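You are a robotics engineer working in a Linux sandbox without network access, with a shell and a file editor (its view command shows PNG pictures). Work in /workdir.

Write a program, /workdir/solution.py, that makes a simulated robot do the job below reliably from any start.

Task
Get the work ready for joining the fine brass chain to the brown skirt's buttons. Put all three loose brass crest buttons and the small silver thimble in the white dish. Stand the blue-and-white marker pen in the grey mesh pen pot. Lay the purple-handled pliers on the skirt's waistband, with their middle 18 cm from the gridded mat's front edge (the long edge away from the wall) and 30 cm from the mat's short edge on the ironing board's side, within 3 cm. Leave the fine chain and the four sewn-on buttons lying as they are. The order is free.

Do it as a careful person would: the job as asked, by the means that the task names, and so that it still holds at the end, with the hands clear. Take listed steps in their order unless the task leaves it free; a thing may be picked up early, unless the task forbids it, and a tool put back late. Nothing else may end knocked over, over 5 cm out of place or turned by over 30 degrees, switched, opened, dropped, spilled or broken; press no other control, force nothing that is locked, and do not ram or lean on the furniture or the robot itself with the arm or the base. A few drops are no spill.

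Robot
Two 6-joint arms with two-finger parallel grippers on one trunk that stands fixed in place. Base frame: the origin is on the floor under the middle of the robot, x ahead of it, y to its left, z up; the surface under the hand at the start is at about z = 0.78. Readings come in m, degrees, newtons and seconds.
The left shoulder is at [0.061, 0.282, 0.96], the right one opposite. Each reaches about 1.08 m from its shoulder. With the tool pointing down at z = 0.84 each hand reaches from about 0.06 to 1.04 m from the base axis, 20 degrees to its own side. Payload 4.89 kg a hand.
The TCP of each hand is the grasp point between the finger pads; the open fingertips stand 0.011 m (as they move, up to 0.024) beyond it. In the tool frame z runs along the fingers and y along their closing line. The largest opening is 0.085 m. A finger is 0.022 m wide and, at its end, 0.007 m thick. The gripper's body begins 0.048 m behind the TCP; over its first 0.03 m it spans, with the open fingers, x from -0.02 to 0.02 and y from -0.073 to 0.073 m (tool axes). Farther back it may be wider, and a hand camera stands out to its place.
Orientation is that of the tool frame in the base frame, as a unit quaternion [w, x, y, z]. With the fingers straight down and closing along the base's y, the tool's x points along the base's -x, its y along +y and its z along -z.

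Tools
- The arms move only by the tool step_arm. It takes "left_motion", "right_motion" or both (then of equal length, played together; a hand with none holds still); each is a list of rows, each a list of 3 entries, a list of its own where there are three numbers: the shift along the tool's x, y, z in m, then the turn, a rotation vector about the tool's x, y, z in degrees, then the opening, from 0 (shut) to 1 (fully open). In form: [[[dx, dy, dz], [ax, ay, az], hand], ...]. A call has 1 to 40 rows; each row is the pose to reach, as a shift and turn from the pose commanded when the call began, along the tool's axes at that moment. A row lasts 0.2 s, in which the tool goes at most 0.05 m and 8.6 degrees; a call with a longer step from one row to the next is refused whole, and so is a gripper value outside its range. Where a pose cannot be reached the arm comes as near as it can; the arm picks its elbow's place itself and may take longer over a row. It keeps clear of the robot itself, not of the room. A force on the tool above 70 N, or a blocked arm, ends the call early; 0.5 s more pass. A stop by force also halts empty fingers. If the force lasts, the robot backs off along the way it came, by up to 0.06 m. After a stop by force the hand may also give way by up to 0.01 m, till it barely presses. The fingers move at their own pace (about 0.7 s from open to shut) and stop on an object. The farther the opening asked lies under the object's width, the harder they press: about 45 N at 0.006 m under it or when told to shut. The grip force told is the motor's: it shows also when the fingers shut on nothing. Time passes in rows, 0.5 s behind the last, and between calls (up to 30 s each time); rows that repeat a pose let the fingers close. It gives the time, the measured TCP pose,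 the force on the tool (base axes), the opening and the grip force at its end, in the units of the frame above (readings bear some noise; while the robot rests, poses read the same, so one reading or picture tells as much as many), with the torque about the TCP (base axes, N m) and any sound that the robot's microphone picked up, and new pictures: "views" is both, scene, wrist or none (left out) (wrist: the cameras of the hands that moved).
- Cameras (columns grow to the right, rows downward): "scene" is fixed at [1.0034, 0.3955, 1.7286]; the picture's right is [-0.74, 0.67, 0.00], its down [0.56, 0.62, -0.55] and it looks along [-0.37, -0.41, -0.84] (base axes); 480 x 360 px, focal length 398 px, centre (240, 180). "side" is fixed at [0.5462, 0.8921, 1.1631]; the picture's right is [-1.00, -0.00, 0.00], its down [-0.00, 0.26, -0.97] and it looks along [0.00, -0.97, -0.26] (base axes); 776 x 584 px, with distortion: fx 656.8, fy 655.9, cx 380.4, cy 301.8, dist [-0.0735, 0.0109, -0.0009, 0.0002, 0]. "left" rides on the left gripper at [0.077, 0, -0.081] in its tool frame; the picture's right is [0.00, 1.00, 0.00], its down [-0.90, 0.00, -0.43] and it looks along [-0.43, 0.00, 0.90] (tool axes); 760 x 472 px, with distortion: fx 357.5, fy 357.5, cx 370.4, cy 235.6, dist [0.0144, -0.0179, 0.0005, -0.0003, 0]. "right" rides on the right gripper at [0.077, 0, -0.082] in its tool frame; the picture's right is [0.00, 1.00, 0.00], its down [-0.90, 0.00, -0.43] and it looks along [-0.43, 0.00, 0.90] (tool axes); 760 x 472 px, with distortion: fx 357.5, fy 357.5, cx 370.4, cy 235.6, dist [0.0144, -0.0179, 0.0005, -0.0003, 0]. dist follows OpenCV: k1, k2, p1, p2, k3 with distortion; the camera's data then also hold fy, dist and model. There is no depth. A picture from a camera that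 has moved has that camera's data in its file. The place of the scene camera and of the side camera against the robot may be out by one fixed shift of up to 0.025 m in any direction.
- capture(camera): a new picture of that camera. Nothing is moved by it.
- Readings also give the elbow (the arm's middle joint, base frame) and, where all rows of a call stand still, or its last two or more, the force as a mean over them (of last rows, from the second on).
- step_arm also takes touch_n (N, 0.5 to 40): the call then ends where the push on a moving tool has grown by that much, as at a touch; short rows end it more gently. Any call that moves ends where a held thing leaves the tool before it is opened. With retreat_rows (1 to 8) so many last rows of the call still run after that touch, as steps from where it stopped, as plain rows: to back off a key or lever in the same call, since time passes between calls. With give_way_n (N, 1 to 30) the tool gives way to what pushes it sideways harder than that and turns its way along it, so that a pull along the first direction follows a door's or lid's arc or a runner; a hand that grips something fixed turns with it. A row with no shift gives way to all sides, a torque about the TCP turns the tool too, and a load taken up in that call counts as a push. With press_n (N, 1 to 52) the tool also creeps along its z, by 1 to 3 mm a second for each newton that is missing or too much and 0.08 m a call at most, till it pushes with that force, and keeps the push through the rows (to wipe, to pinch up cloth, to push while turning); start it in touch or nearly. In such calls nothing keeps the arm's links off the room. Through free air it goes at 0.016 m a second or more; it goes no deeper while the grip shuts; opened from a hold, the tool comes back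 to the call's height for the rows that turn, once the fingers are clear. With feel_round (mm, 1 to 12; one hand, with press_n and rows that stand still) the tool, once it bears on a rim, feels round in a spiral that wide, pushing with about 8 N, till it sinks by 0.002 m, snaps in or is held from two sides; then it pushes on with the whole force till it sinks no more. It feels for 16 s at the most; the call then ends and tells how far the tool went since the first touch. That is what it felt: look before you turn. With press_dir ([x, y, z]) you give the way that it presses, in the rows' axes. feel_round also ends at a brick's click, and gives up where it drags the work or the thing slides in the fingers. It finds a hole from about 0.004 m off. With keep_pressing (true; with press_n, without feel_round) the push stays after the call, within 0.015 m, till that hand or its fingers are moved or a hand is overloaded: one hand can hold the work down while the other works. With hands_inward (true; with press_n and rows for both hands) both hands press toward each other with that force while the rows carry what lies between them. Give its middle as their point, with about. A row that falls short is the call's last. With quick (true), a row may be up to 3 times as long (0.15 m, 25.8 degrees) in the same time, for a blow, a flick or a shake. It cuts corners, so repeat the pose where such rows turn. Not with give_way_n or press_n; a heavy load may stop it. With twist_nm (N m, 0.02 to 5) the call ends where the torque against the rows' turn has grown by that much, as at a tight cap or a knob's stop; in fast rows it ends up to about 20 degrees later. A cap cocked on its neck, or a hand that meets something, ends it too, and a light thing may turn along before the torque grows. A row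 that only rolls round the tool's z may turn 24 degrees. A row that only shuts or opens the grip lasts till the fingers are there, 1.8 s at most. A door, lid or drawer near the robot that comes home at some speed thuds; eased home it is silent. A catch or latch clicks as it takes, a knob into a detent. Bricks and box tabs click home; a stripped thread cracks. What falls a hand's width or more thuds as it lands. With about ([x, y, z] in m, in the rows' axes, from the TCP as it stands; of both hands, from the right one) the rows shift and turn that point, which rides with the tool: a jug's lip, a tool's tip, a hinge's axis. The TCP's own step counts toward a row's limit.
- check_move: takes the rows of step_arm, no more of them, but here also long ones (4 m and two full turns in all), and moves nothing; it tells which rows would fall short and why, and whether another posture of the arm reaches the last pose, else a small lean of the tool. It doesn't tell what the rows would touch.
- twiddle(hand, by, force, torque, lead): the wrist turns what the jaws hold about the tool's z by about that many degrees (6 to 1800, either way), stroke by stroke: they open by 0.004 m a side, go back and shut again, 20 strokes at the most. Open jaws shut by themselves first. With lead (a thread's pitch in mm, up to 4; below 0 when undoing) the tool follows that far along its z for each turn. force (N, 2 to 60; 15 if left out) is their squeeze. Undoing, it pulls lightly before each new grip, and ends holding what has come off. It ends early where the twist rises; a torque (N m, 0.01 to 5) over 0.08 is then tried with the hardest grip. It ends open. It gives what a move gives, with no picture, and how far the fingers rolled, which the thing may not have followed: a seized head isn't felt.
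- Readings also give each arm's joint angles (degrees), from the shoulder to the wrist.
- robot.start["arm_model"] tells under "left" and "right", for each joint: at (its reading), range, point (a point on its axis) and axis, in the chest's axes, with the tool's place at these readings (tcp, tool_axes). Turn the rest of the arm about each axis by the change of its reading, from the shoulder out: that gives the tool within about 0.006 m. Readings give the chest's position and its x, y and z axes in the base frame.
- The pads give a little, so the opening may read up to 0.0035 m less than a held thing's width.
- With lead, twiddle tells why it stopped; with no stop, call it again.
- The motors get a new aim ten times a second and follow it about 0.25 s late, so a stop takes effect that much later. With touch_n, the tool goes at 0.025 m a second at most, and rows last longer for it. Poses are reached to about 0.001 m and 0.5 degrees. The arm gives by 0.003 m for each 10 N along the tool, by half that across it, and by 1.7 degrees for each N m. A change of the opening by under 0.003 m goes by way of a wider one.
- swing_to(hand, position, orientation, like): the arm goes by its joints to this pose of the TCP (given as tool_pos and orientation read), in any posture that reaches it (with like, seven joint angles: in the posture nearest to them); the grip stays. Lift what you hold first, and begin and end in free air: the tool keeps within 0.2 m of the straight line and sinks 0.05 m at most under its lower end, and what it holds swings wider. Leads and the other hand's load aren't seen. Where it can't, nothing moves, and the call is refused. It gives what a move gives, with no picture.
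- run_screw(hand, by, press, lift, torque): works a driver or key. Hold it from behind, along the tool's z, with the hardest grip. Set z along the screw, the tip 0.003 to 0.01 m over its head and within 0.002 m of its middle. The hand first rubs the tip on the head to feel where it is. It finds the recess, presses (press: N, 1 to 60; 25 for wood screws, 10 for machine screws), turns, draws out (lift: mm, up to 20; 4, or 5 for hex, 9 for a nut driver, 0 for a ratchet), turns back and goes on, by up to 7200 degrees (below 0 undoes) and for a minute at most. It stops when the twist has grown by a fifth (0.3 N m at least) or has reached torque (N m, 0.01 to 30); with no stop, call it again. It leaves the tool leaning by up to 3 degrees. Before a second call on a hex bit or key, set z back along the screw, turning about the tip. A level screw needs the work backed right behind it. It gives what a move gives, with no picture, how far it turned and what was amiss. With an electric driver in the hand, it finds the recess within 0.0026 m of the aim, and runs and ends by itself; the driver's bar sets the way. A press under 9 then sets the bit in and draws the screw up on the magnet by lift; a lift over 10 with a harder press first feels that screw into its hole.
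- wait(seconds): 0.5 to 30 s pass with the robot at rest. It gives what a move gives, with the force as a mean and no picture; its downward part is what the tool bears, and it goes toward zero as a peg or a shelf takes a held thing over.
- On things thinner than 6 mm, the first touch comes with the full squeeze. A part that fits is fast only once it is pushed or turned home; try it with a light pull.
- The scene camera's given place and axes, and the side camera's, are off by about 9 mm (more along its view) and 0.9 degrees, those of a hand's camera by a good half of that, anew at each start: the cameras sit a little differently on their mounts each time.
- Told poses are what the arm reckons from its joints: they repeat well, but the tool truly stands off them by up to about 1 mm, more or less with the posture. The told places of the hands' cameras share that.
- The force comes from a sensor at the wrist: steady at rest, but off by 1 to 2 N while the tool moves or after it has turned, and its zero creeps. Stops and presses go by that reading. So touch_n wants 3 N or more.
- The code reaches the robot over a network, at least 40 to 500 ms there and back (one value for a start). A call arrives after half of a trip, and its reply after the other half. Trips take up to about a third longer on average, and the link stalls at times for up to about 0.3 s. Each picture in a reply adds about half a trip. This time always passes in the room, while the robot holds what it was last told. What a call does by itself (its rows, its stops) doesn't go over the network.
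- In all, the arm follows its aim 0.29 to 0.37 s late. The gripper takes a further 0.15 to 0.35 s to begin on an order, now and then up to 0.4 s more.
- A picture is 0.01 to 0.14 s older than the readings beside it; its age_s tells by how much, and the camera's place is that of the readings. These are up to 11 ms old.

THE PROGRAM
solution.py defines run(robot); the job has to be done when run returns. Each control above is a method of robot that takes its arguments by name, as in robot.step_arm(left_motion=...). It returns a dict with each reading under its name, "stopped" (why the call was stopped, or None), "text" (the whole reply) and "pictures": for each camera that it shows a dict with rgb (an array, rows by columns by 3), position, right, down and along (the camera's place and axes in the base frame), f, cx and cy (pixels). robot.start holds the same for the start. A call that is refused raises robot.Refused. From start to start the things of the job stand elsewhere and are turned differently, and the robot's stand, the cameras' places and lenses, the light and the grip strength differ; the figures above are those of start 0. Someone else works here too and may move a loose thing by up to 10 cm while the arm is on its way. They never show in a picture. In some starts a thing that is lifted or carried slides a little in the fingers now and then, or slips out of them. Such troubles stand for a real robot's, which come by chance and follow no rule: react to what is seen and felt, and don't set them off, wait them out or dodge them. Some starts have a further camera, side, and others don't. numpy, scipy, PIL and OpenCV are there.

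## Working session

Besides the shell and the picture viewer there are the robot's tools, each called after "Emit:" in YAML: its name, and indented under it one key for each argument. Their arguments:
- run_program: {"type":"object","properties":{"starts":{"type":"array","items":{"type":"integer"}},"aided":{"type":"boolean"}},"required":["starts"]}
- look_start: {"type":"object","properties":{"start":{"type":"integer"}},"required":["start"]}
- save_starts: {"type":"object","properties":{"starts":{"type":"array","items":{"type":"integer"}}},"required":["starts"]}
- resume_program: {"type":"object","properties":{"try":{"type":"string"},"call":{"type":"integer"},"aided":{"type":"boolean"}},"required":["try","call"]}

Start 0 reads:
time: 0.0
left_tool_pos: [0.48, 0.2896, 1.1981]
left_orientation: [0.0, 0.0, 1.0, 0.0]
left_contact_force: [0.0, 0.0, 0.0]
left_torque: [0.0, 0.0, 0.0]
left_grip_width: 0.0853
left_finger_force: 0.0
left_joint angles: [-0.5, -9.3, 0.0, 90.4, 81.1, 90.0, -0.5]
left_elbow: [-0.0081, 0.4119, 1.379]
right_tool_pos: [0.546, -0.1259, 1.1411]
right_orientation: [0.0, 0.0, 1.0, 0.0]
right_contact_force: [0.0, 0.0, 0.0]
right_torque: [0.0, 0.0, 0.0]
right_grip_width: 0.0853
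right_finger_force: 0.1
right_joint angles: [17.5, 8.1, 0.0, 81.5, 89.7, 90.0, 17.5]
right_elbow: [0.115, -0.3951, 1.3809]
chest position: [-0.0, -0.0, 0.96]
chest axes: [[1.0, 0.0, 0.0], [0.0, 1.0, 0.0], [0.0, 0.0, 1.0]]
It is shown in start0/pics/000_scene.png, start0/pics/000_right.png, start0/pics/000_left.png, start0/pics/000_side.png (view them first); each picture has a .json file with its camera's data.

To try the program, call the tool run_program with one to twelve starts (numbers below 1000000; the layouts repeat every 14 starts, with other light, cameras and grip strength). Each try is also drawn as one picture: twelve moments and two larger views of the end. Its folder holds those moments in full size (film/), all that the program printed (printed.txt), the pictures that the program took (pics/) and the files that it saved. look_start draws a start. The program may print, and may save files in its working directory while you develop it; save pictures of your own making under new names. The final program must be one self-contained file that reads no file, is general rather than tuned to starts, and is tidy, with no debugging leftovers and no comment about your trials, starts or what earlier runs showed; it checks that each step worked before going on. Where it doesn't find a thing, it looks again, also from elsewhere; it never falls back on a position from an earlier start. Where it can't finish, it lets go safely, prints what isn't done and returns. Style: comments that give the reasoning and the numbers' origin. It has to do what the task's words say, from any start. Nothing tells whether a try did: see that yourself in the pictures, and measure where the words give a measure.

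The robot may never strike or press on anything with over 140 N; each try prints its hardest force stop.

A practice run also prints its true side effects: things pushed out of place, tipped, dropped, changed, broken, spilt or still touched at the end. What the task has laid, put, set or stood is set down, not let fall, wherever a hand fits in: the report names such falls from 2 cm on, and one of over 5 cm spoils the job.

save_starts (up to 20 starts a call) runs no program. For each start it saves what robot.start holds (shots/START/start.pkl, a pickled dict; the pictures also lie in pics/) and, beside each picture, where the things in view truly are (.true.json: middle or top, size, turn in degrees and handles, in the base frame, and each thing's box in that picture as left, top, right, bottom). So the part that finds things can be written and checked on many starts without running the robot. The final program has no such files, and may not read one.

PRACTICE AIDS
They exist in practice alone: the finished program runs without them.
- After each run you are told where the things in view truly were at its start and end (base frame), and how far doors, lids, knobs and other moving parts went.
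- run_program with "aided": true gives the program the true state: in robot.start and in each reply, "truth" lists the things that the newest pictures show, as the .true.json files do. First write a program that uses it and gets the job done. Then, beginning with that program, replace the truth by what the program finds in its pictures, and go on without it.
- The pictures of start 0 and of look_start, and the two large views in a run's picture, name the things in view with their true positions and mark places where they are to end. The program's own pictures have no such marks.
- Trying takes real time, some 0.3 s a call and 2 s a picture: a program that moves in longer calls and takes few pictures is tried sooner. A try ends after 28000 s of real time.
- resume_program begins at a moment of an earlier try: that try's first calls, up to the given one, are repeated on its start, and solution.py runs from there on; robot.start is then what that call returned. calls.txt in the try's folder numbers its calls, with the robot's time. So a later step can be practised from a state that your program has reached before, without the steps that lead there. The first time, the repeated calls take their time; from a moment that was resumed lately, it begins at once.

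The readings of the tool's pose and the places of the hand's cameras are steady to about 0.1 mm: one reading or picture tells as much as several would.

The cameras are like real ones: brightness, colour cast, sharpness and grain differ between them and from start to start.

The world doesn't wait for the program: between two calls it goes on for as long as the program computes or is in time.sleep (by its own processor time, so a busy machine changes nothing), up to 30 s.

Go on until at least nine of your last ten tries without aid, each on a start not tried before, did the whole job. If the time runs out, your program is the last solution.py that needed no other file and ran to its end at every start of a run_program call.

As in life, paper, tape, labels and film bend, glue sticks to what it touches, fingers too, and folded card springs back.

```bash
cd /workdir; ls -laR . | head -60; nproc; free -g; python3 -c "import numpy, scipy, cv2, PIL, sys; print(sys.version, numpy.__version__, scipy.__version__, cv2.__version__, PIL.__version__)"; pip list 2>/dev/null
```

```text
.:
total 16
drwxr-xr-x  4 agent agent 4096 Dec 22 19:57 .
drwxr-xr-x 22 root  root  4096 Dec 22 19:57 ..
drwxr-xr-x  2 agent agent 4096 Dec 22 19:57 pics
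drwxr-xr-x  3 agent agent 4096 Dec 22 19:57 start0

./pics:
total 8
drwxr-xr-x 2 agent agent 4096 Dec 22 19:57 .
drwxr-xr-x 4 agent agent 4096 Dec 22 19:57 ..

./start0:
total 12
drwxr-xr-x 3 agent agent 4096 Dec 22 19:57 .
drwxr-xr-x 4 agent agent 4096 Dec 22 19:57 ..
drwxr-xr-x 2 agent agent 4096 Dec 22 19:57 pics

./start0/pics:
total 1984
drwxr-xr-x 2 agent agent   4096 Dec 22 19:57 .
drwxr-xr-x 3 agent agent   4096 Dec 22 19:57 ..
-rw-r--r-- 1 agent agent    270 Jan  1  1970 000_left.json
-rw-r--r-- 1 agent agent 472478 Jan  1  1970 000_left.png
-rw-r--r-- 1 agent agent    276 Jan  1  1970 000_right.json
-rw-r--r-- 1 agent agent 544370 Jan  1  1970 000_right.png
-rw-r--r-- 1 agent agent    198 Jan  1  1970 000_scene.json
-rw-r--r-- 1 agent agent 328807 Jan  1  1970 000_scene.png
-rw-r--r-- 1 agent agent    275 Jan  1  1970 000_side.json
-rw-r--r-- 1 agent agent 651991 Jan  1  1970 000_side.png
2
               total        used        free      shared  buff/cache   available
Mem:               3           0           3           0           0           3
Swap:              0           0           0
3.13.15 (main, Aug  5 2026, 12:25:43) [GCC 15.3.0] 2.3.5 1.16.1 4.12.0 12.3.0
```

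View /workdir/start0/pics/000_scene.png

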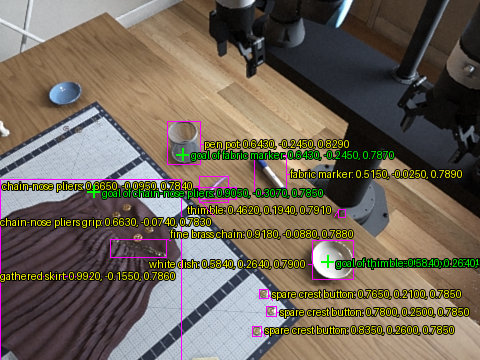

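View /workdir/start0/pics/000_right.png

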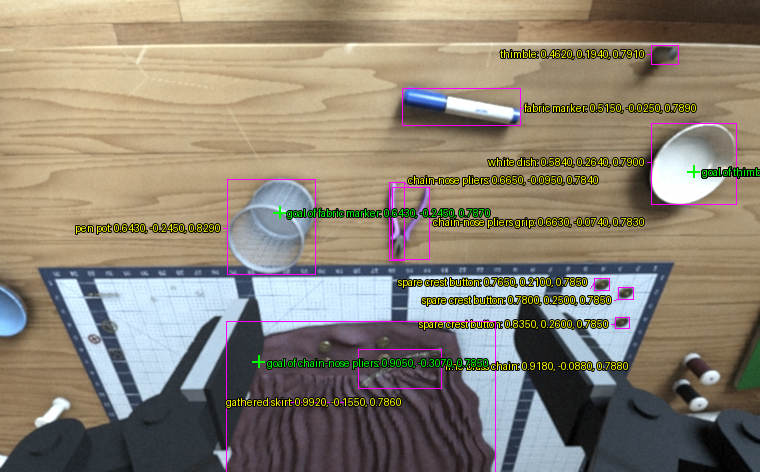

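View /workdir/start0/pics/000_left.png

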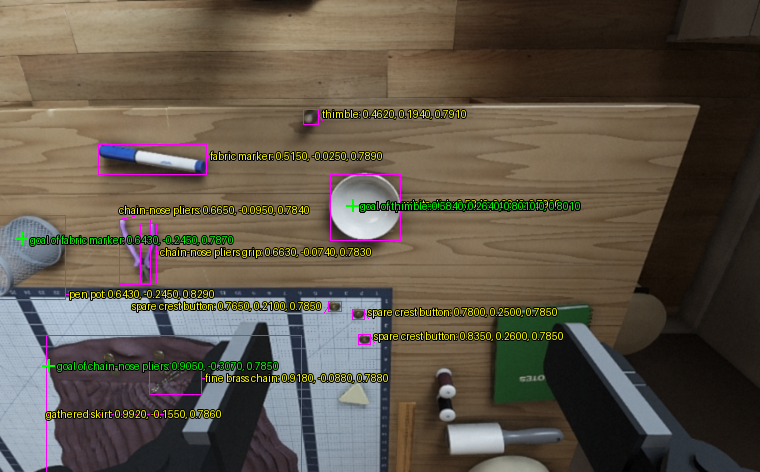

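View /workdir/start0/pics/000_side.png

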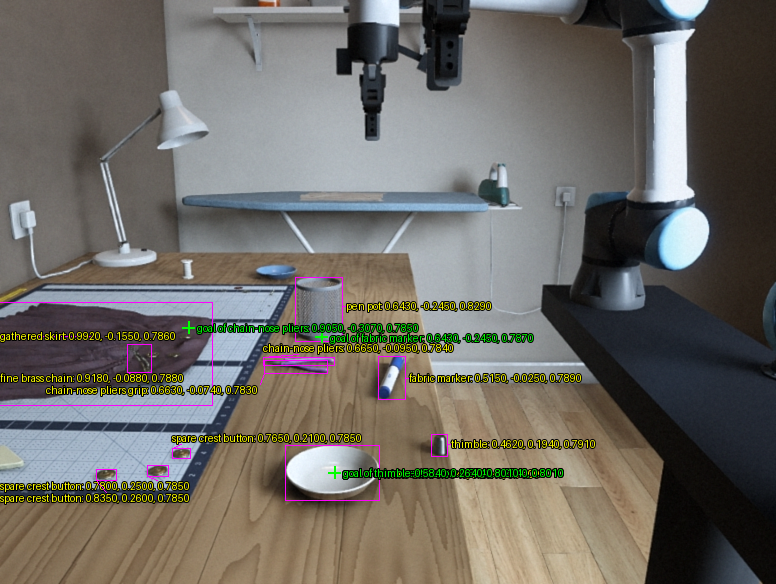

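Emit:
save_starts:
  starts: [0,1,2,3,4,5,6,7,8,9,10,11,12,13,14,15,16,17,18,19]

```text
shots/0: start.pkl, pics/000_scene.true.json, pics/000_right.true.json, pics/000_left.true.json, pics/000_side.true.json
shots/1: start.pkl, pics/000_scene.true.json, pics/000_right.true.json, pics/000_left.true.json, pics/000_side.true.json
shots/2: start.pkl, pics/000_scene.true.json, pics/000_right.true.json, pics/000_left.true.json, pics/000_side.true.json
shots/3: start.pkl, pics/000_scene.true.json, pics/000_right.true.json, pics/000_left.true.json, pics/000_side.true.json
shots/4: start.pkl, pics/000_scene.true.json, pics/000_right.true.json, pics/000_left.true.json, pics/000_side.true.json
shots/5: start.pkl, pics/000_scene.true.json, pics/000_right.true.json, pics/000_left.true.json, pics/000_side.true.json
shots/6: start.pkl, pics/000_scene.true.json, pics/000_right.true.json, pics/000_left.true.json, pics/000_side.true.json
shots/7: start.pkl, pics/000_scene.true.json, pics/000_right.true.json, pics/000_left.true.json, pics/000_side.true.json
shots/8: start.pkl, pics/000_scene.true.json, pics/000_right.true.json, pics/000_left.true.json, pics/000_side.true.json
shots/9: start.pkl, pics/000_scene.true.json, pics/000_right.true.json, pics/000_left.true.json, pics/000_side.true.json
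shots/10: start.pkl, pics/000_scene.true.json, pics/000_right.true.json, pics/000_left.true.json, pics/000_side.true.json
shots/11: start.pkl, pics/000_scene.true.json, pics/000_right.true.json, pics/000_left.true.json, pics/000_side.true.json
shots/12: start.pkl, pics/000_scene.true.json, pics/000_right.true.json, pics/000_left.true.json, pics/000_side.true.json
shots/13: start.pkl, pics/000_scene.true.json, pics/000_right.true.json, pics/000_left.true.json, pics/000_side.true.json
shots/14: start.pkl, pics/000_scene.true.json, pics/000_right.true.json, pics/000_left.true.json, pics/000_side.true.json
shots/15: start.pkl, pics/000_scene.true.json, pics/000_right.true.json, pics/000_left.true.json, pics/000_side.true.json
shots/16: start.pkl, pics/000_scene.true.json, pics/000_right.true.json, pics/000_left.true.json, pics/000_side.true.json
shots/17: start.pkl, pics/000_scene.true.json, pics/000_right.true.json, pics/000_left.true.json, pics/000_side.true.json
shots/18: start.pkl, pics/000_scene.true.json, pics/000_right.true.json, pics/000_left.true.json, pics/000_side.true.json
shots/19: start.pkl, pics/000_scene.true.json, pics/000_right.true.json, pics/000_left.true.json, pics/000_side.true.json
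```

```bash
cd /workdir; cat start0/pics/*.json; ls -R shots | head -40
```

```text
{"position": [0.4026, 0.2894, 1.2798], "right": [0.003, 1.0, 0.0004], "down": [0.9028, -0.0028, 0.43], "along": [0.43, -0.0009, -0.9028], "f": 357.5, "cx": 370.4, "cy": 235.6, "fy": 357.5, "dist": [0.0144, -0.0179, 0.0005, -0.0003, 0], "model": "radial", "age_s": 0.032}{"position": [0.469, -0.1266, 1.2235], "right": [0.0013, 1.0, -0.0002], "down": [0.9031, -0.0011, 0.4296], "along": [0.4296, -0.0007, -0.9031], "f": 357.5, "cx": 370.4, "cy": 235.6, "fy": 357.5, "dist": [0.0144, -0.0179, 0.0005, -0.0003, 0], "model": "radial", "age_s": 0.025}{"position": [1.0034, 0.3955, 1.7286], "right": [-0.7437, 0.6685, 0.0], "down": [0.5584, 0.6213, -0.5497], "along": [-0.3675, -0.4089, -0.8353], "f": 397.9, "cx": 240.0, "cy": 180.0, "age_s": 0.087}{"position": [0.5462, 0.8921, 1.1631], "right": [-1.0, -0.0022, 0.0], "down": [-0.0006, 0.2609, -0.9654], "along": [0.0021, -0.9654, -0.2609], "f": 656.8, "cx": 380.4, "cy": 301.8, "fy": 655.9, "dist": [-0.0735, 0.0109, -0.0009, 0.0002, 0], "model": "radial", "age_s": 0.082}shots:
0
1
10
11
12
13
14
15
16
17
18
19
2
3
4
5
6
7
8
9

shots/0:
pics
start.pkl

shots/0/pics:
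000_left.json
000_left.png
000_left.true.json
000_right.json
000_right.png
000_right.true.json
000_scene.json
000_scene.png
000_scene.true.json
000_side.json
000_side.png
000_side.true.json
```

```bash
cd /workdir; cat shots/0/pics/000_right.true.json; echo; cat shots/0/pics/000_scene.true.json; echo; python3 -c "
import pickle
d=pickle.load(open('shots/0/start.pkl','rb'))
for k,v in d.items():
    if k=='pictures':
        for c,p in v.items(): print(c,{a:(b if a!='rgb' else b.shape) for a,b in p.items()})
    else: print(k,':',v)
"
```

```text
{"time_s": 0.0, "things": [{"name": "spare crest button", "centre": [0.78, 0.25, 0.785], "size": [0.021, 0.021, 0.006], "yaw": -70.0, "tilt": 180, "foot_top_z": [0.782, 0.788], "box": [618, 287, 633, 299]}, {"name": "white dish", "centre": [0.584, 0.264, 0.79], "size": [0.1, 0.098, 0.02], "yaw": -29.0, "tilt": 0, "foot_top_z": [0.78, 0.8], "box": [651, 123, 736, 204]}, {"name": "spare crest button", "centre": [0.765, 0.21, 0.785], "size": [0.021, 0.021, 0.006], "yaw": 40.0, "tilt": 180, "foot_top_z": [0.782, 0.788], "box": [594, 278, 609, 290]}, {"name": "spare crest button", "centre": [0.835, 0.26, 0.785], "size": [0.021, 0.021, 0.006], "yaw": -150.0, "tilt": 180, "foot_top_z": [0.782, 0.788], "box": [615, 317, 629, 328]}, {"name": "thimble", "centre": [0.462, 0.194, 0.791], "size": [0.018, 0.018, 0.022], "yaw": 130.0, "tilt": 0, "foot_top_z": [0.78, 0.802], "box": [651, 45, 678, 64]}, {"name": "fabric marker", "centre": [0.515, -0.025, 0.789], "size": [0.135, 0.02, 0.018], "yaw": -100.0, "tilt": 0, "foot_top_z": [0.78, 0.798], "box": [402, 88, 520, 125]}, {"name": "pen pot", "centre": [0.643, -0.245, 0.829], "size": [0.08, 0.08, 0.098], "yaw": -22.0, "tilt": 0, "foot_top_z": [0.78, 0.878], "box": [227, 179, 315, 274]}, {"name":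 "chain-nose pliers", "centre": [0.665, -0.095, 0.784], "size": [0.114, 0.022, 0.007], "yaw": 0.0, "tilt": 0, "foot_top_z": [0.78, 0.787], "box": [389, 182, 404, 260]}, {"name": "gathered skirt", "centre": [0.992, -0.155, 0.786], "corners": [[1.247, -0.427, 0.783], [1.24, 0.106, 0.783], [0.848, -0.002, 0.789], [0.864, -0.311, 0.788]], "top_z": 0.795, "own_corners": [[0.848, -0.002, 0.789], [0.864, -0.311, 0.788], [1.247, -0.427, 0.783], [1.24, 0.106, 0.783]], "lies_open": 1.0, "box": [226, 321, 495, 488]}, {"name": "fine brass chain", "centre": [0.918, -0.088, 0.788], "corners": [[0.964, -0.152, 0.79], [0.883, -0.02, 0.794], [0.88, -0.022, 0.793], [0.964, -0.152, 0.79]], "top_z": 0.794, "box": [358, 349, 441, 388]}, {"name": "chain-nose pliers grip", "centre": [0.663, -0.074, 0.783], "handles": [[0.645, -0.063, 0.783]], "moves": "turns", "axis": [0.0, 0.0, -1.0], "pivot": [0.689, -0.09, 0.783], "now": 17.0, "shut_open": [17.0, 0.0], "box": [392, 187, 429, 259]}]}
{"time_s": 0.0, "things": [{"name": "spare crest button", "centre": [0.78, 0.25, 0.785], "size": [0.021, 0.021, 0.006], "yaw": -70.0, "tilt": 180, "foot_top_z": [0.782, 0.788], "box": [266, 306, 276, 316]}, {"name": "white dish", "centre": [0.584, 0.264, 0.79], "size": [0.1, 0.098, 0.02], "yaw": -29.0, "tilt": 0, "foot_top_z": [0.78, 0.8], "box": [312, 240, 353, 279]}, {"name": "spare crest button", "centre": [0.765, 0.21, 0.785], "size": [0.021, 0.021, 0.006], "yaw": 40.0, "tilt": 180, "foot_top_z": [0.782, 0.788], "box": [259, 289, 268, 298]}, {"name": "spare crest button", "centre": [0.835, 0.26, 0.785], "size": [0.021, 0.021, 0.006], "yaw": -150.0, "tilt": 180, "foot_top_z": [0.782, 0.788], "box": [252, 326, 261, 336]}, {"name": "thimble", "centre": [0.462, 0.194, 0.791], "size": [0.018, 0.018, 0.022], "yaw":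 130.0, "tilt": 0, "foot_top_z": [0.78, 0.802], "box": [338, 209, 345, 217]}, {"name": "fabric marker", "centre": [0.515, -0.025, 0.789], "size": [0.135, 0.02, 0.018], "yaw": -100.0, "tilt": 0, "foot_top_z": [0.78, 0.798], "box": [254, 155, 286, 193]}, {"name": "pen pot", "centre": [0.643, -0.245, 0.829], "size": [0.08, 0.08, 0.098], "yaw": -22.0, "tilt": 0, "foot_top_z": [0.78, 0.878], "box": [167, 121, 200, 164]}, {"name": "chain-nose pliers", "centre": [0.665, -0.095, 0.784], "size": [0.114, 0.022, 0.007], "yaw": 0.0, "tilt": 0, "foot_top_z": [0.78, 0.787], "box": [199, 176, 228, 202]}, {"name": "gathered skirt", "centre": [0.992, -0.155, 0.786], "corners": [[1.247, -0.427, 0.783], [1.24, 0.106, 0.783], [0.848, -0.002, 0.789], [0.864, -0.311, 0.788]], "top_z": 0.795, "own_corners": [[0.848, -0.002, 0.789], [0.864, -0.311, 0.788], [1.247, -0.427, 0.783], [1.24, 0.106, 0.783]], "lies_open": 1.0, "box": [0, 179, 181, 360]}, {"name": "fine brass chain", "centre": [0.918, -0.088, 0.788], "corners": [[0.964, -0.152, 0.79], [0.883, -0.02, 0.794], [0.88, -0.022, 0.793], [0.964, -0.152, 0.79]], "top_z": 0.794, "box": [110, 239, 166, 257]}, {"name": "chain-nose pliers grip", "centre": [0.663, -0.074, 0.783], "handles": [[0.645, -0.063, 0.783]], "moves": "turns", "axis": [0.0, 0.0, -1.0], "pivot": [0.689, -0.09, 0.783], "now": 17.0, "shut_open": [17.0, 0.0], "box": [198, 187, 236, 199]}]}
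stopped : None
text : time: 0.0
left_tool_pos: [0.48, 0.2896, 1.1981]
left_orientation: [0.0, 0.0, 1.0, 0.0]
left_contact_force: [0.0, 0.0, 0.0]
left_torque: [0.0, 0.0, 0.0]
left_grip_width: 0.0853
left_finger_force: 0.0
left_joint angles: [-0.5, -9.3, 0.0, 90.4, 81.1, 90.0, -0.5]
left_elbow: [-0.0081, 0.4119, 1.379]
right_tool_pos: [0.546, -0.1259, 1.1411]
right_orientation: [0.0, 0.0, 1.0, 0.0]
right_contact_force: [0.0, 0.0, 0.0]
right_torque: [0.0, 0.0, 0.0]
right_grip_width: 0.0853
right_finger_force: 0.1
right_joint angles: [17.5, 8.1, 0.0, 81.5, 89.7, 90.0, 17.5]
right_elbow: [0.115, -0.3951, 1.3809]
chest position: [-0.0, -0.0, 0.96]
chest axes: [[1.0, 0.0, 0.0], [0.0, 1.0, 0.0], [0.0, 0.0, 1.0]]
time : 0.0
left_tool_pos : [0.48, 0.2896, 1.1981]
left_orientation : [0.0, 0.0, 1.0, 0.0]
left_contact_force : [0.0, 0.0, 0.0]
left_torque : [0.0, 0.0, 0.0]
left_grip_width : 0.0853
left_finger_force : 0.0
left_joint angles : [-0.5, -9.3, 0.0, 90.4, 81.1, 90.0, -0.5]
left_elbow : [-0.0081, 0.4119, 1.379]
right_tool_pos : [0.546, -0.1259, 1.1411]
right_orientation : [0.0, 0.0, 1.0, 0.0]
right_contact_force : [0.0, 0.0, 0.0]
right_torque : [0.0, 0.0, 0.0]
right_grip_width : 0.0853
right_finger_force : 0.1
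right_joint angles : [17.5, 8.1, 0.0, 81.5, 89.7, 90.0, 17.5]
right_elbow : [0.115, -0.3951, 1.3809]
chest position : [-0.0, -0.0, 0.96]
chest axes : [[1.0, 0.0, 0.0], [0.0, 1.0, 0.0], [0.0, 0.0, 1.0]]
scene {'position': array([1.0034, 0.3955, 1.7286]), 'right': array([-0.7437,  0.6685,  0.    ]), 'down': array([ 0.5584,  0.6213, -0.5497]), 'along': array([-0.3675, -0.4089, -0.8353]), 'f': 397.9, 'cx': 240.0, 'cy': 180.0, 'age_s': 0.087, 'rgb': (360, 480, 3)}
right {'position': array([ 0.469 , -0.1266,  1.2235]), 'right': array([ 1.3e-03,  1.0e+00, -2.0e-04]), 'down': array([ 0.9031, -0.0011,  0.4296]), 'along': array([ 4.296e-01, -7.000e-04, -9.031e-01]), 'f': 357.5, 'cx': 370.4, 'cy': 235.6, 'fy': 357.5, 'dist': array([ 0.0144, -0.0179,  0.0005, -0.0003,  0.    ]), 'model': 'radial', 'age_s': 0.025, 'rgb': (472, 760, 3)}
left {'position': array([0.4026, 0.2894, 1.2798]), 'right': array([3.e-03, 1.e+00, 4.e-04]), 'down': array([ 0.9028, -0.0028,  0.43  ]), 'along': array([ 4.300e-01, -9.000e-04, -9.028e-01]), 'f': 357.5, 'cx': 370.4, 'cy': 235.6, 'fy': 357.5, 'dist': array([ 0.0144, -0.0179,  0.0005, -0.0003,  0.    ]), 'model': 'radial', 'age_s': 0.032, 'rgb': (472, 760, 3)}
side {'position': array([0.5462, 0.8921, 1.1631]), 'right': array([-1.    , -0.0022,  0.    ]), 'down': array([-6.000e-04,  2.609e-01, -9.654e-01]), 'along': array([ 0.0021, -0.9654, -0.2609]), 'f': 656.8, 'cx': 380.4, 'cy': 301.8, 'fy': 655.9, 'dist': array([-0.0735,  0.0109, -0.0009,  0.0002,  0.    ]), 'model': 'radial', 'age_s': 0.082, 'rgb': (584, 776, 3)}
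arm_model : {'left': {'at': [-0.5, -9.26, 0.0, 90.37, 81.15, 90.02, -0.55], 'range': [[-170.0, 170.0], [-95.0, 112.0], [0.0, 0.0], [2.0, 164.0], [-66.0, 273.0], [-170.0, 170.0], [-175.0, 175.0]], 'point': [[0.06, 0.42, 0.0], [0.0612, 0.282, 0.0], [0.0612, 0.282, 0.0], [-0.0083, 0.4124, 0.4195], [0.3789, 0.4158, 0.48], [0.38, 0.2888, 0.48], [0.4801, 0.2897, 0.3801]], 'axis': [[0.0, 0.0, -1.0], [-0.0087, 1.0, 0.0], [0.0, 0.0, 0.0], [-0.0087, 1.0, 0.0], [0.0087, -1.0, 0.0], [1.0, 0.0087, 0.0006], [-0.0006, -0.0004, 1.0]], 'slides': [False, False, False, False, False, False, False], 'tcp': [0.4802, 0.2897, 0.238], 'tool_axes': [[-1.0, 0.0009, -0.0006], [0.0009, 1.0, 0.0004], [0.0006, 0.0004, -1.0]]}, 'right': {'at': [17.54, 8.14, 0.0, 81.51, 89.66, 90.01, 17.53], 'range': [[-170.0, 170.0], [-95.0, 112.0], [0.0, 0.0], [2.0, 164.0], [-66.0, 273.0], [-170.0, 170.0], [-175.0, 175.0]], 'point': [[0.06, -0.42, 0.0], [0.0184, -0.2884, 0.0], [0.0184, -0.2884, 0.0], [0.1153, -0.3952, 0.4207], [0.489, -0.277, 0.4231], [0.4507, -0.1559, 0.4231], [0.5461, -0.1258, 0.3232]], 'axis': [[0.0, 0.0, 1.0], [-0.3014, 0.9535, 0.0], [0.0, 0.0, 0.0], [-0.3014, 0.9535, 0.0], [0.3014, -0.9535, 0.0], [-0.9535, -0.3014, -0.0002], [0.0003, -0.0001, -1.0]], 'slides': [False, False, False, False, False, False, False], 'tcp': [0.5461, -0.1258, 0.1811], 'tool_axes': [[-1.0, -0.0002, -0.0003], [-0.0002, 1.0, -0.0001], [0.0003, -0.0001, -1.0]]}}
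```

```bash
cd /workdir; cat > summ.py <<'E'
import pickle,json,glob,sys
for s in map(int,sys.argv[1:]):
    d=pickle.load(open(f'shots/{s}/start.pkl','rb'))
    print('---',s,list(d['pictures']),d['left_tool_pos'],d['right_tool_pos'],d['left_orientation'],d['chest position'], 'scene',d['pictures']['scene']['position'], 'f',d['pictures']['left']['f'],d['pictures']['left']['rgb'].shape)
    seen={}
    for f in glob.glob(f'shots/{s}/pics/*.true.json'):
        for t in json.load(open(f))['things']:
            seen.setdefault((t['name'],tuple(t['centre'])),[t,[]])[1].append(f.split('_')[-1].split('.')[0])
    for k in sorted(seen):
        t,c=seen[k]
        print('  ',k[0],t['centre'],t.get('size',''),t.get('yaw',''),t.get('tilt',''),t.get('corners','') if 'skirt' in k[0] else '',t.get('now',''),','.join(sorted(x[:2] for x in c)))
E
python3 summ.py 0 1 2 3 4 5 6 7 8 9 10 11 12 13 14 15
```

```text
--- 0 ['scene', 'right', 'left', 'side'] [0.48, 0.2896, 1.1981] [0.546, -0.1259, 1.1411] [0.0, 0.0, 1.0, 0.0] [-0.0, -0.0, 0.96] scene [1.0034 0.3955 1.7286] f 357.5 (472, 760, 3)
   chain-nose pliers [0.665, -0.095, 0.784] [0.114, 0.022, 0.007] 0.0 0   le,ri,sc,si
   chain-nose pliers grip [0.663, -0.074, 0.783]     17.0 le,ri,sc,si
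   fabric marker [0.515, -0.025, 0.789] [0.135, 0.02, 0.018] -100.0 0   le,ri,sc,si
   fine brass chain [0.918, -0.088, 0.788]      le,ri,sc,si
   gathered skirt [0.992, -0.155, 0.786]    [[1.247, -0.427, 0.783], [1.24, 0.106, 0.783], [0.848, -0.002, 0.789], [0.864, -0.311, 0.788]]  le,ri,sc,si
   pen pot [0.643, -0.245, 0.829] [0.08, 0.08, 0.098] -22.0 0   le,ri,sc,si
   spare crest button [0.765, 0.21, 0.785] [0.021, 0.021, 0.006] 40.0 180   le,ri,sc,si
   spare crest button [0.78, 0.25, 0.785] [0.021, 0.021, 0.006] -70.0 180   le,ri,sc,si
   spare crest button [0.835, 0.26, 0.785] [0.021, 0.021, 0.006] -150.0 180   le,ri,sc,si
   thimble [0.462, 0.194, 0.791] [0.018, 0.018, 0.022] 130.0 0   le,ri,sc,si
   white dish [0.584, 0.264, 0.79] [0.1, 0.098, 0.02] -29.0 0   le,ri,sc,si
--- 1 ['scene', 'right', 'left', 'side'] [0.4936, 0.2651, 1.1209] [0.5316, -0.1773, 1.191] [0.0, 0.0, 1.0, 0.0] [-0.0001, -0.0001, 0.9601] scene [1.1672 0.3127 1.7309] f 357.5 (472, 760, 3)
   chain-nose pliers [0.662, 0.099, 0.784] [0.114, 0.022, 0.007] 0.0 0   le,ri,sc,si
   chain-nose pliers grip [0.66, 0.12, 0.783]     17.0 le,ri,sc,si
   fabric marker [0.52, -0.059, 0.789] [0.135, 0.02, 0.018] 54.0 0   le,ri,sc,si
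   fine brass chain [0.918, -0.038, 0.788]      le,ri,sc,si
   gathered skirt [0.992, -0.105, 0.786]    [[1.247, -0.377, 0.783], [1.24, 0.155, 0.783], [0.848, 0.048, 0.789], [0.864, -0.262, 0.788]]  le,ri,sc,si
   pen pot [0.62, -0.459, 0.829] [0.08, 0.08, 0.098] -53.0 0   le,ri,sc,si
   spare crest button [0.765, 0.26, 0.785] [0.021, 0.021, 0.006] 40.0 180   le,ri,sc,si
   spare crest button [0.78, 0.3, 0.785] [0.021, 0.021, 0.006] -70.0 180   le,ri,sc,si
   spare crest button [0.835, 0.31, 0.785] [0.021, 0.021, 0.006] -150.0 180   le,ri,sc,si
   thimble [0.652, 0.219, 0.791] [0.018, 0.018, 0.022] -45.0 0   le,ri,sc,si
   white dish [0.503, 0.199, 0.79] [0.1, 0.098, 0.02] -10.0 0   le,ri,sc,si
--- 2 ['scene', 'right', 'left', 'side'] [0.587, 0.3245, 1.0993] [0.5407, -0.1498, 1.1318] [0.0, 0.0, 1.0, 0.0] [0.0002, 0.0002, 0.96] scene [1.0673 0.673  1.6839] f 357.5 (472, 760, 3)
   chain-nose pliers [0.62, 0.073, 0.784] [0.114, 0.022, 0.007] 0.0 0   le,ri,sc,si
   chain-nose pliers grip [0.618, 0.094, 0.783]     17.0 le,ri,sc,si
   fabric marker [0.57, -0.13, 0.789] [0.135, 0.02, 0.018] 161.0 0   le,ri,sc,si
   fine brass chain [0.918, -0.088, 0.788]      le,ri,sc,si
   gathered skirt [0.992, -0.155, 0.786]    [[1.247, -0.427, 0.783], [1.24, 0.106, 0.783], [0.848, -0.002, 0.789], [0.864, -0.311, 0.788]]  le,ri,sc,si
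   pen pot [0.621, -0.417, 0.829] [0.08, 0.08, 0.098] 144.0 0   le,ri,sc,si
   spare crest button [0.765, 0.21, 0.785] [0.021, 0.021, 0.006] 40.0 180   le,ri,sc,si
   spare crest button [0.78, 0.25, 0.785] [0.021, 0.021, 0.006] -70.0 180   le,ri,sc,si
   spare crest button [0.835, 0.26, 0.785] [0.021, 0.021, 0.006] -150.0 180   le,ri,sc,si
   thimble [0.529, 0.531, 0.791] [0.018, 0.018, 0.022] 100.0 0   le,ri,sc,si
   white dish [0.513, 0.36, 0.79] [0.1, 0.098, 0.02] -97.0 0   le,ri,sc,si
--- 3 ['scene', 'right', 'left', 'side'] [0.4965, 0.2587, 1.151] [0.5386, -0.1559, 1.1182] [0.0, 0.0, 1.0, -0.001] [-0.0001, 0.0001, 0.96] scene [1.0335 0.799  1.5799] f 357.5 (472, 760, 3)
   chain-nose pliers [0.628, -0.002, 0.784] [0.114, 0.022, 0.007] 0.0 0   le,ri,sc,si
   chain-nose pliers grip [0.626, 0.019, 0.783]     17.0 le,ri,sc,si
   fabric marker [0.579, -0.11, 0.789] [0.135, 0.02, 0.018] 170.0 0   le,ri,sc,si
   fine brass chain [0.918, -0.038, 0.788]      le,ri,sc,si
   gathered skirt [0.992, -0.105, 0.786]    [[1.247, -0.377, 0.783], [1.24, 0.156, 0.783], [0.848, 0.048, 0.789], [0.864, -0.261, 0.788]]  le,ri,sc,si
   pen pot [0.512, -0.369, 0.829] [0.08, 0.08, 0.098] -10.0 0   le,ri,sc,si
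   spare crest button [0.765, 0.26, 0.785] [0.021, 0.021, 0.006] 40.0 180   le,ri,sc,si
   spare crest button [0.78, 0.3, 0.785] [0.021, 0.021, 0.006] -70.0 180   le,ri,sc,si
   spare crest button [0.835, 0.31, 0.785] [0.021, 0.021, 0.006] -150.0 180   le,ri,sc,si
   thimble [0.688, 0.483, 0.791] [0.018, 0.018, 0.022] 101.0 0   le,ri,sc,si
   white dish [0.554, 0.273, 0.79] [0.1, 0.098, 0.02] -140.0 0   le,ri,sc,si
--- 4 ['scene', 'right', 'left', 'side'] [0.524, 0.199, 1.1311] [0.5138, -0.2249, 1.0916] [0.0, 0.0, 1.0, 0.0] [-0.0, -0.0, 0.9601] scene [ 0.8808 -0.4991  1.7055] f 357.5 (472, 760, 3)
   chain-nose pliers [0.636, -0.055, 0.784] [0.114, 0.022, 0.007] 0.0 0   le,ri,sc,si
   chain-nose pliers grip [0.634, -0.034, 0.783]     17.0 le,ri,sc,si
   fabric marker [0.542, -0.274, 0.789] [0.135, 0.02, 0.018] -67.0 0   le,ri,sc,si
   fine brass chain [0.918, -0.088, 0.788]      le,ri,sc,si
   gathered skirt [0.992, -0.155, 0.786]    [[1.247, -0.427, 0.783], [1.24, 0.105, 0.783], [0.848, -0.002, 0.789], [0.864, -0.312, 0.788]]  le,ri,sc,si
   pen pot [0.647, -0.32, 0.829] [0.08, 0.08, 0.098] -101.0 0   le,ri,sc,si
   spare crest button [0.765, 0.21, 0.785] [0.021, 0.021, 0.006] 40.0 180   le,ri,sc,si
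   spare crest button [0.78, 0.25, 0.785] [0.021, 0.021, 0.006] -70.0 180   le,ri,sc,si
   spare crest button [0.835, 0.26, 0.785] [0.021, 0.021, 0.006] -150.0 180   le,ri,sc,si
   thimble [0.594, 0.074, 0.791] [0.018, 0.018, 0.022] -11.0 0   le,ri,sc,si
   white dish [0.62, 0.301, 0.79] [0.1, 0.098, 0.02] 178.0 0   le,ri,sc,si
--- 5 ['scene', 'right', 'left', 'side'] [0.5738, 0.3202, 1.1499] [0.5381, -0.1586, 1.1665] [-0.001, 0.0, 1.0, 0.0] [0.0, -0.0001, 0.96] scene [1.0452 0.5773 1.5531] f 357.5 (472, 760, 3)
   chain-nose pliers [0.656, 0.004, 0.784] [0.114, 0.022, 0.007] 0.0 0   le,ri,sc,si
   chain-nose pliers grip [0.654, 0.025, 0.783]     17.0 le,ri,sc,si
   fabric marker [0.688, -0.112, 0.789] [0.135, 0.02, 0.018] 85.0 0   le,ri,sc,si
   fine brass chain [0.918, -0.088, 0.788]      le,ri,sc,si
   gathered skirt [0.992, -0.155, 0.786]    [[1.247, -0.427, 0.783], [1.24, 0.106, 0.783], [0.848, -0.002, 0.789], [0.864, -0.311, 0.788]]  le,ri,sc,si
   pen pot [0.611, -0.237, 0.829] [0.08, 0.08, 0.098] -84.0 0   le,ri,sc,si
   spare crest button [0.765, 0.21, 0.785] [0.021, 0.021, 0.006] 40.0 180   le,ri,sc,si
   spare crest button [0.78, 0.25, 0.785] [0.021, 0.021, 0.006] -70.0 180   le,ri,sc,si
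   spare crest button [0.835, 0.26, 0.785] [0.021, 0.021, 0.006] -150.0 180   le,ri,sc,si
   thimble [0.69, 0.234, 0.791] [0.018, 0.018, 0.022] -143.0 0   le,ri,sc,si
   white dish [0.51, 0.066, 0.79] [0.1, 0.098, 0.02] 90.0 0   le,ri,sc,si
--- 6 ['scene', 'right', 'left', 'side'] [0.616, 0.305, 1.1344] [0.5429, -0.1404, 1.1685] [0.0, 0.0, 1.0, 0.0] [0.0001, 0.0, 0.96] scene [ 1.1491 -0.5503  1.4397] f 357.5 (472, 760, 3)
   chain-nose pliers [0.603, -0.045, 0.784] [0.114, 0.022, 0.007] 0.0 0   le,ri,sc,si
   chain-nose pliers grip [0.601, -0.024, 0.783]     17.0 le,ri,sc,si
   fabric marker [0.608, 0.03, 0.789] [0.135, 0.02, 0.018] 146.0 0   le,ri,sc,si
   fine brass chain [0.918, -0.038, 0.788]      le,ri,sc,si
   gathered skirt [0.992, -0.105, 0.786]    [[1.247, -0.377, 0.783], [1.24, 0.155, 0.783], [0.848, 0.048, 0.789], [0.864, -0.262, 0.788]]  le,ri,sc,si
   pen pot [0.634, -0.156, 0.829] [0.08, 0.08, 0.098] -80.0 0   le,ri,sc,si
   spare crest button [0.765, 0.26, 0.785] [0.021, 0.021, 0.006] 40.0 180   le,ri,sc,si
   spare crest button [0.78, 0.3, 0.785] [0.021, 0.021, 0.006] -70.0 180   le,ri,sc,si
   spare crest button [0.835, 0.31, 0.785] [0.021, 0.021, 0.006] -150.0 180   le,ri,sc,si
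   thimble [0.686, 0.216, 0.791] [0.018, 0.018, 0.022] 40.0 0   le,ri,sc,si
   white dish [0.51, 0.174, 0.79] [0.1, 0.098, 0.02] 8.0 0   le,ri,sc,si
--- 7 ['scene', 'right', 'left', 'side'] [0.4886, 0.2768, 1.1519] [0.5474, -0.1192, 1.0948] [0.001, 0.0, 1.0, -0.001] [0.0, -0.0, 0.9601] scene [1.0649 0.7637 1.5866] f 357.5 (472, 760, 3)
   chain-nose pliers [0.603, -0.018, 0.784] [0.114, 0.022, 0.007] 0.0 0   le,ri,sc,si
   chain-nose pliers grip [0.601, 0.003, 0.783]     17.0 le,ri,sc,si
   fabric marker [0.472, 0.057, 0.789] [0.135, 0.02, 0.018] 162.0 0   le,ri,sc,si
   fine brass chain [0.868, -0.088, 0.788]      le,ri,sc,si
   gathered skirt [0.942, -0.155, 0.786]    [[1.197, -0.427, 0.783], [1.19, 0.105, 0.783], [0.798, -0.002, 0.789], [0.814, -0.312, 0.788]]  le,ri,sc,si
   pen pot [0.513, -0.375, 0.829] [0.08, 0.08, 0.098] -6.0 0   le,ri,sc,si
   sewn crest button [0.82, -0.111, 0.786] [0.021, 0.021, 0.006] -89.0 3   le,ri,sc,si
   sewn crest button [0.827, -0.205, 0.787] [0.021, 0.021, 0.006] -93.0 1   le,ri,sc,si
   sewn crest button [0.855, -0.11, 0.786] [0.021, 0.021, 0.006] -58.0 2   le,ri,sc,si
   sewn crest button [0.861, -0.204, 0.786] [0.021, 0.021, 0.006] -97.0 3   le,ri,sc,si
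   spare crest button [0.715, 0.21, 0.785] [0.021, 0.021, 0.006] 40.0 180   le,ri,sc,si
   spare crest button [0.73, 0.25, 0.785] [0.021, 0.021, 0.006] -70.0 180   le,ri,sc,si
   spare crest button [0.785, 0.26, 0.785] [0.021, 0.021, 0.006] -150.0 180   le,ri,sc,si
   thimble [0.531, 0.496, 0.791] [0.018, 0.018, 0.022] -155.0 0   le,ri,sc,si
   white dish [0.532, 0.408, 0.79] [0.1, 0.098, 0.02] -20.0 0   le,ri,sc,si
--- 8 ['scene', 'right', 'left', 'side'] [0.4836, 0.2832, 1.0974] [0.458, -0.1235, 1.1951] [0.0, 0.0, 1.0, 0.0] [-0.0, -0.0, 0.9601] scene [1.2391 0.1852 1.7051] f 357.5 (472, 760, 3)
   chain-nose pliers [0.605, -0.018, 0.784] [0.114, 0.022, 0.007] 0.0 0   le,ri,sc,si
   chain-nose pliers grip [0.603, 0.003, 0.783]     17.0 le,ri,sc,si
   fabric marker [0.633, -0.285, 0.789] [0.135, 0.02, 0.018] -172.0 0   le,ri,sc,si
   fine brass chain [0.918, -0.038, 0.788]      le,ri,sc,si
   gathered skirt [0.992, -0.105, 0.786]    [[1.247, -0.377, 0.783], [1.24, 0.156, 0.783], [0.848, 0.048, 0.789], [0.864, -0.261, 0.788]]  le,ri,sc,si
   pen pot [0.486, -0.101, 0.829] [0.08, 0.08, 0.098] 96.0 0   le,ri,sc,si
   spare crest button [0.765, 0.26, 0.785] [0.021, 0.021, 0.006] 40.0 180   le,ri,sc,si
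   spare crest button [0.78, 0.3, 0.785] [0.021, 0.021, 0.006] -70.0 180   le,ri,sc,si
   spare crest button [0.835, 0.31, 0.785] [0.021, 0.021, 0.006] -150.0 180   le,ri,sc,si
   thimble [0.682, 0.537, 0.791] [0.018, 0.018, 0.022] 14.0 0   le,ri,sc,si
   white dish [0.647, 0.176, 0.79] [0.1, 0.098, 0.02] 6.0 0   le,ri,sc,si
--- 9 ['scene', 'right', 'left', 'side'] [0.6649, 0.4602, 1.1052] [0.547, -0.1232, 1.1461] [0.0, 0.0, 1.0, 0.0] [-0.0001, 0.0001, 0.9599] scene [ 0.7815 -0.6988  1.5592] f 357.5 (472, 760, 3)
   chain-nose pliers [0.599, 0.016, 0.784] [0.114, 0.022, 0.007] 0.0 0   le,ri,sc,si
   chain-nose pliers grip [0.597, 0.037, 0.783]     17.0 le,ri,sc,si
   fabric marker [0.609, -0.101, 0.789] [0.135, 0.02, 0.018] 13.0 0   le,ri,sc,si
   fine brass chain [0.918, -0.088, 0.788]      le,ri,sc,si
   gathered skirt [0.992, -0.155, 0.786]    [[1.247, -0.427, 0.783], [1.24, 0.106, 0.783], [0.848, -0.002, 0.789], [0.864, -0.311, 0.788]]  le,ri,sc,si
   notebook [0.87, 0.57, 0.786] [0.155, 0.21, 0.013] -84.0 0   le,ri,sc,si
   pen pot [0.586, -0.281, 0.829] [0.08, 0.08, 0.098] 10.0 0   le,ri,sc,si
   spare crest button [0.765, 0.21, 0.785] [0.021, 0.021, 0.006] 40.0 180   le,ri,sc,si
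   spare crest button [0.78, 0.25, 0.785] [0.021, 0.021, 0.006] -70.0 180   le,ri,sc,si
   spare crest button [0.835, 0.26, 0.785] [0.021, 0.021, 0.006] -150.0 180   le,ri,sc,si
   thimble [0.57, 0.436, 0.791] [0.018, 0.018, 0.022] -6.0 0   le,ri,sc,si
   thread spool [0.92, 0.405, 0.801] [0.028, 0.028, 0.043] -90.0 0   le,ri,sc,si
   thread spool [0.98, 0.41, 0.801] [0.028, 0.028, 0.043] -90.0 0   le,ri,sc,si
   white dish [0.508, 0.321, 0.79] [0.1, 0.098, 0.02] -100.0 0   le,ri,sc,si
--- 10 ['scene', 'right', 'left', 'side'] [0.5154, 0.2207, 1.1518] [0.5248, -0.1959, 1.115] [0.0, 0.0, 1.0, 0.0] [0.0001, -0.0, 0.9601] scene [0.9142 0.6694 1.4765] f 357.5 (472, 760, 3)
   chain-nose pliers [0.571, -0.085, 0.784] [0.114, 0.022, 0.007] 0.0 0   le,ri,sc,si
   chain-nose pliers grip [0.569, -0.064, 0.783]     17.0 le,ri,sc,si
   fabric marker [0.626, -0.185, 0.789] [0.135, 0.02, 0.018] -104.0 0   le,ri,sc,si
   fine brass chain [0.868, -0.088, 0.788]      le,ri,sc,si
   gathered skirt [0.942, -0.155, 0.786]    [[1.197, -0.427, 0.783], [1.19, 0.105, 0.783], [0.798, -0.002, 0.789], [0.814, -0.312, 0.788]]  le,ri,sc,si
   pen pot [0.436, -0.18, 0.829] [0.08, 0.08, 0.098] -3.0 0   le,ri,sc,si
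   sewn crest button [0.82, -0.111, 0.786] [0.021, 0.021, 0.006] -89.0 3   le,ri,sc,si
   sewn crest button [0.827, -0.205, 0.787] [0.021, 0.021, 0.006] -93.0 1   le,ri,sc,si
   spare crest button [0.715, 0.21, 0.785] [0.021, 0.021, 0.006] 40.0 180   le,ri,sc,si
   spare crest button [0.73, 0.25, 0.785] [0.021, 0.021, 0.006] -70.0 180   le,ri,sc,si
   spare crest button [0.785, 0.26, 0.785] [0.021, 0.021, 0.006] -150.0 180   le,ri,sc,si
   thimble [0.563, 0.281, 0.791] [0.018, 0.018, 0.022] -158.0 0   le,ri,sc,si
   white dish [0.519, 0.124, 0.79] [0.1, 0.098, 0.02] 80.0 0   le,ri,sc,si
--- 11 ['scene', 'right', 'left', 'side'] [0.5356, 0.1654, 1.1496] [0.5822, -0.2972, 1.1698] [0.001, 0.0, 1.0, 0.0] [-0.0, -0.0, 0.9601] scene [1.2012 0.1635 1.6617] f 357.5 (472, 760, 3)
   chain-nose pliers [0.62, -0.151, 0.784] [0.114, 0.022, 0.007] 0.0 0   le,ri,sc,si
   chain-nose pliers grip [0.618, -0.13, 0.783]     17.0 le,ri,sc,si
   fabric marker [0.598, -0.26, 0.789] [0.135, 0.02, 0.018] 129.0 0   le,ri,sc,si
   fine brass chain [0.868, -0.138, 0.788]      le,ri,sc,si
   gathered skirt [0.942, -0.205, 0.786]    [[1.197, -0.477, 0.783], [1.19, 0.055, 0.783], [0.798, -0.052, 0.789], [0.814, -0.362, 0.788]]  le,ri,sc,si
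   pen pot [0.616, -0.534, 0.829] [0.08, 0.08, 0.098] -30.0 0   le,ri,sc,si
   spare crest button [0.715, 0.16, 0.785] [0.021, 0.021, 0.006] 40.0 180   le,ri,sc,si
   spare crest button [0.73, 0.2, 0.785] [0.021, 0.021, 0.006] -70.0 180   le,ri,sc,si
   spare crest button [0.785, 0.21, 0.785] [0.021, 0.021, 0.006] -150.0 180   le,ri,sc,si
   thimble [0.624, 0.184, 0.791] [0.018, 0.018, 0.022] -34.0 0   le,ri,sc,si
   white dish [0.543, 0.063, 0.79] [0.1, 0.098, 0.02] -41.0 0   le,ri,sc,si
--- 12 ['scene', 'right', 'left', 'side'] [0.5294, 0.1843, 1.1663] [0.4879, -0.2758, 1.1264] [0.0, 0.0, 1.0, 0.0] [-0.0001, -0.0002, 0.9601] scene [0.773  0.4909 1.8084] f 357.5 (472, 760, 3)
   chain-nose pliers [0.59, -0.103, 0.784] [0.114, 0.022, 0.007] 0.0 0   le,ri,sc,si
   chain-nose pliers grip [0.588, -0.082, 0.783]     17.0 le,ri,sc,si
   fabric marker [0.481, -0.229, 0.789] [0.135, 0.02, 0.018] 13.0 0   le,ri,sc,si
   fine brass chain [0.868, -0.138, 0.788]      le,ri,sc,si
   gathered skirt [0.942, -0.205, 0.786]    [[1.197, -0.477, 0.783], [1.19, 0.055, 0.783], [0.798, -0.052, 0.789], [0.814, -0.362, 0.788]]  le,ri,sc,si
   pen pot [0.548, -0.496, 0.829] [0.08, 0.08, 0.098] 68.0 0   le,ri,sc,si
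   spare crest button [0.715, 0.16, 0.785] [0.021, 0.021, 0.006] 40.0 180   le,ri,sc,si
   spare crest button [0.73, 0.2, 0.785] [0.021, 0.021, 0.006] -70.0 180   le,ri,sc,si
   spare crest button [0.785, 0.21, 0.785] [0.021, 0.021, 0.006] -150.0 180   le,ri,sc,si
   thimble [0.531, 0.375, 0.791] [0.018, 0.018, 0.022] 169.0 0   le,ri,sc,si
   white dish [0.59, 0.092, 0.79] [0.1, 0.098, 0.02] 21.0 0   le,ri,sc,si
--- 13 ['scene', 'right', 'left', 'side'] [0.5609, 0.3765, 1.1355] [0.5489, -0.1112, 1.124] [0.001, -0.002, 1.0, -0.001] [0.0001, -0.0001, 0.9599] scene [1.1343 0.7038 1.9525] f 357.5 (472, 760, 3)
   chain-nose pliers [0.584, 0.003, 0.784] [0.114, 0.022, 0.007] 0.0 0   le,ri,sc,si
   chain-nose pliers grip [0.582, 0.024, 0.783]     17.0 le,ri,sc,si
   fabric marker [0.576, -0.128, 0.789] [0.135, 0.02, 0.018] -4.0 0   le,ri,sc,si
   fine brass chain [0.918, -0.038, 0.788]      le,ri,sc,si
   gathered skirt [0.992, -0.105, 0.786]    [[1.247, -0.377, 0.783], [1.24, 0.156, 0.783], [0.848, 0.048, 0.789], [0.864, -0.261, 0.788]]  le,ri,sc,si
   pen pot [0.546, -0.216, 0.829] [0.08, 0.08, 0.098] -37.0 0   le,ri,sc,si
   spare crest button [0.765, 0.26, 0.785] [0.021, 0.021, 0.006] 40.0 180   le,ri,sc,si
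   spare crest button [0.78, 0.3, 0.785] [0.021, 0.021, 0.006] -70.0 180   le,ri,sc,si
   spare crest button [0.835, 0.31, 0.785] [0.021, 0.021, 0.006] -150.0 180   le,ri,sc,si
   thimble [0.476, 0.35, 0.791] [0.018, 0.018, 0.022] 102.0 0   le,ri,sc,si
   white dish [0.603, 0.15, 0.79] [0.1, 0.098, 0.02] 139.0 0   le,ri,sc,si
--- 14 ['scene', 'right', 'left', 'side'] [0.5222, 0.3066, 1.1087] [0.6313, -0.2807, 1.128] [0.0, 0.001, 1.0, 0.0] [0.0002, -0.0001, 0.96] scene [0.7679 0.7502 1.496 ] f 357.5 (472, 760, 3)
   chain-nose pliers [0.665, -0.095, 0.784] [0.114, 0.022, 0.007] 0.0 0   le,ri,sc,si
   chain-nose pliers grip [0.663, -0.074, 0.783]     17.0 le,ri,sc,si
   fabric marker [0.515, -0.025, 0.789] [0.135, 0.02, 0.018] -100.0 0   le,ri,sc,si
   fine brass chain [0.918, -0.088, 0.788]      le,ri,sc,si
   gathered skirt [0.992, -0.155, 0.786]    [[1.247, -0.427, 0.783], [1.24, 0.105, 0.783], [0.848, -0.002, 0.789], [0.864, -0.312, 0.788]]  le,ri,sc,si
   pen pot [0.643, -0.245, 0.829] [0.08, 0.08, 0.098] -22.0 0   le,ri,sc,si
   sewn crest button [0.87, -0.111, 0.786] [0.021, 0.021, 0.006] -89.0 3   le,ri,sc,si
   sewn crest button [0.877, -0.205, 0.787] [0.021, 0.021, 0.006] -93.0 1   le,ri,sc,si
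   sewn crest button [0.911, -0.204, 0.786] [0.021, 0.021, 0.006] -97.0 3   le,ri,sc,si
   spare crest button [0.765, 0.21, 0.785] [0.021, 0.021, 0.006] 40.0 180   le,ri,sc,si
   spare crest button [0.78, 0.25, 0.785] [0.021, 0.021, 0.006] -70.0 180   le,ri,sc,si
   spare crest button [0.835, 0.26, 0.785] [0.021, 0.021, 0.006] -150.0 180   le,ri,sc,si
   thimble [0.462, 0.194, 0.791] [0.018, 0.018, 0.022] 130.0 0   le,ri,sc,si
   white dish [0.584, 0.264, 0.79] [0.1, 0.098, 0.02] -30.0 0   le,ri,sc,si
--- 15 ['scene', 'right', 'left', 'side'] [0.5112, 0.2297, 1.1791] [0.6083, -0.2035, 1.1061] [0.0, 0.001, 1.0, 0.0] [-0.0001, -0.0002, 0.9601] scene [0.9713 0.6505 1.5343] f 357.5 (472, 760, 3)
   chain-nose pliers [0.662, 0.099, 0.784] [0.114, 0.022, 0.007] 0.0 0   le,ri,sc,si
   chain-nose pliers grip [0.66, 0.12, 0.783]     17.0 le,ri,sc,si
   fabric marker [0.52, -0.059, 0.789] [0.135, 0.02, 0.018] 54.0 0   le,ri,sc,si
   fine brass chain [0.918, -0.038, 0.788]      le,ri,sc,si
   gathered skirt [0.992, -0.105, 0.786]    [[1.247, -0.377, 0.783], [1.24, 0.155, 0.783], [0.848, 0.048, 0.789], [0.864, -0.262, 0.788]]  le,ri,sc,si
   pen pot [0.62, -0.459, 0.829] [0.08, 0.08, 0.098] -53.0 0   le,ri,sc,si
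   sewn crest button [0.87, -0.061, 0.786] [0.021, 0.021, 0.006] -89.0 3   le,ri,sc,si
   sewn crest button [0.877, -0.155, 0.787] [0.021, 0.021, 0.006] -93.0 1   le,ri,sc,si
   sewn crest button [0.911, -0.154, 0.786] [0.021, 0.021, 0.006] -97.0 3   le,ri,sc,si
   spare crest button [0.765, 0.26, 0.785] [0.021, 0.021, 0.006] 40.0 180   le,ri,sc,si
   spare crest button [0.78, 0.3, 0.785] [0.021, 0.021, 0.006] -70.0 180   le,ri,sc,si
   spare crest button [0.835, 0.31, 0.785] [0.021, 0.021, 0.006] -150.0 180   le,ri,sc,si
   thimble [0.652, 0.219, 0.791] [0.018, 0.018, 0.022] -45.0 0   le,ri,sc,si
   white dish [0.503, 0.199, 0.79] [0.1, 0.098, 0.02] -10.0 0   le,ri,sc,si
```

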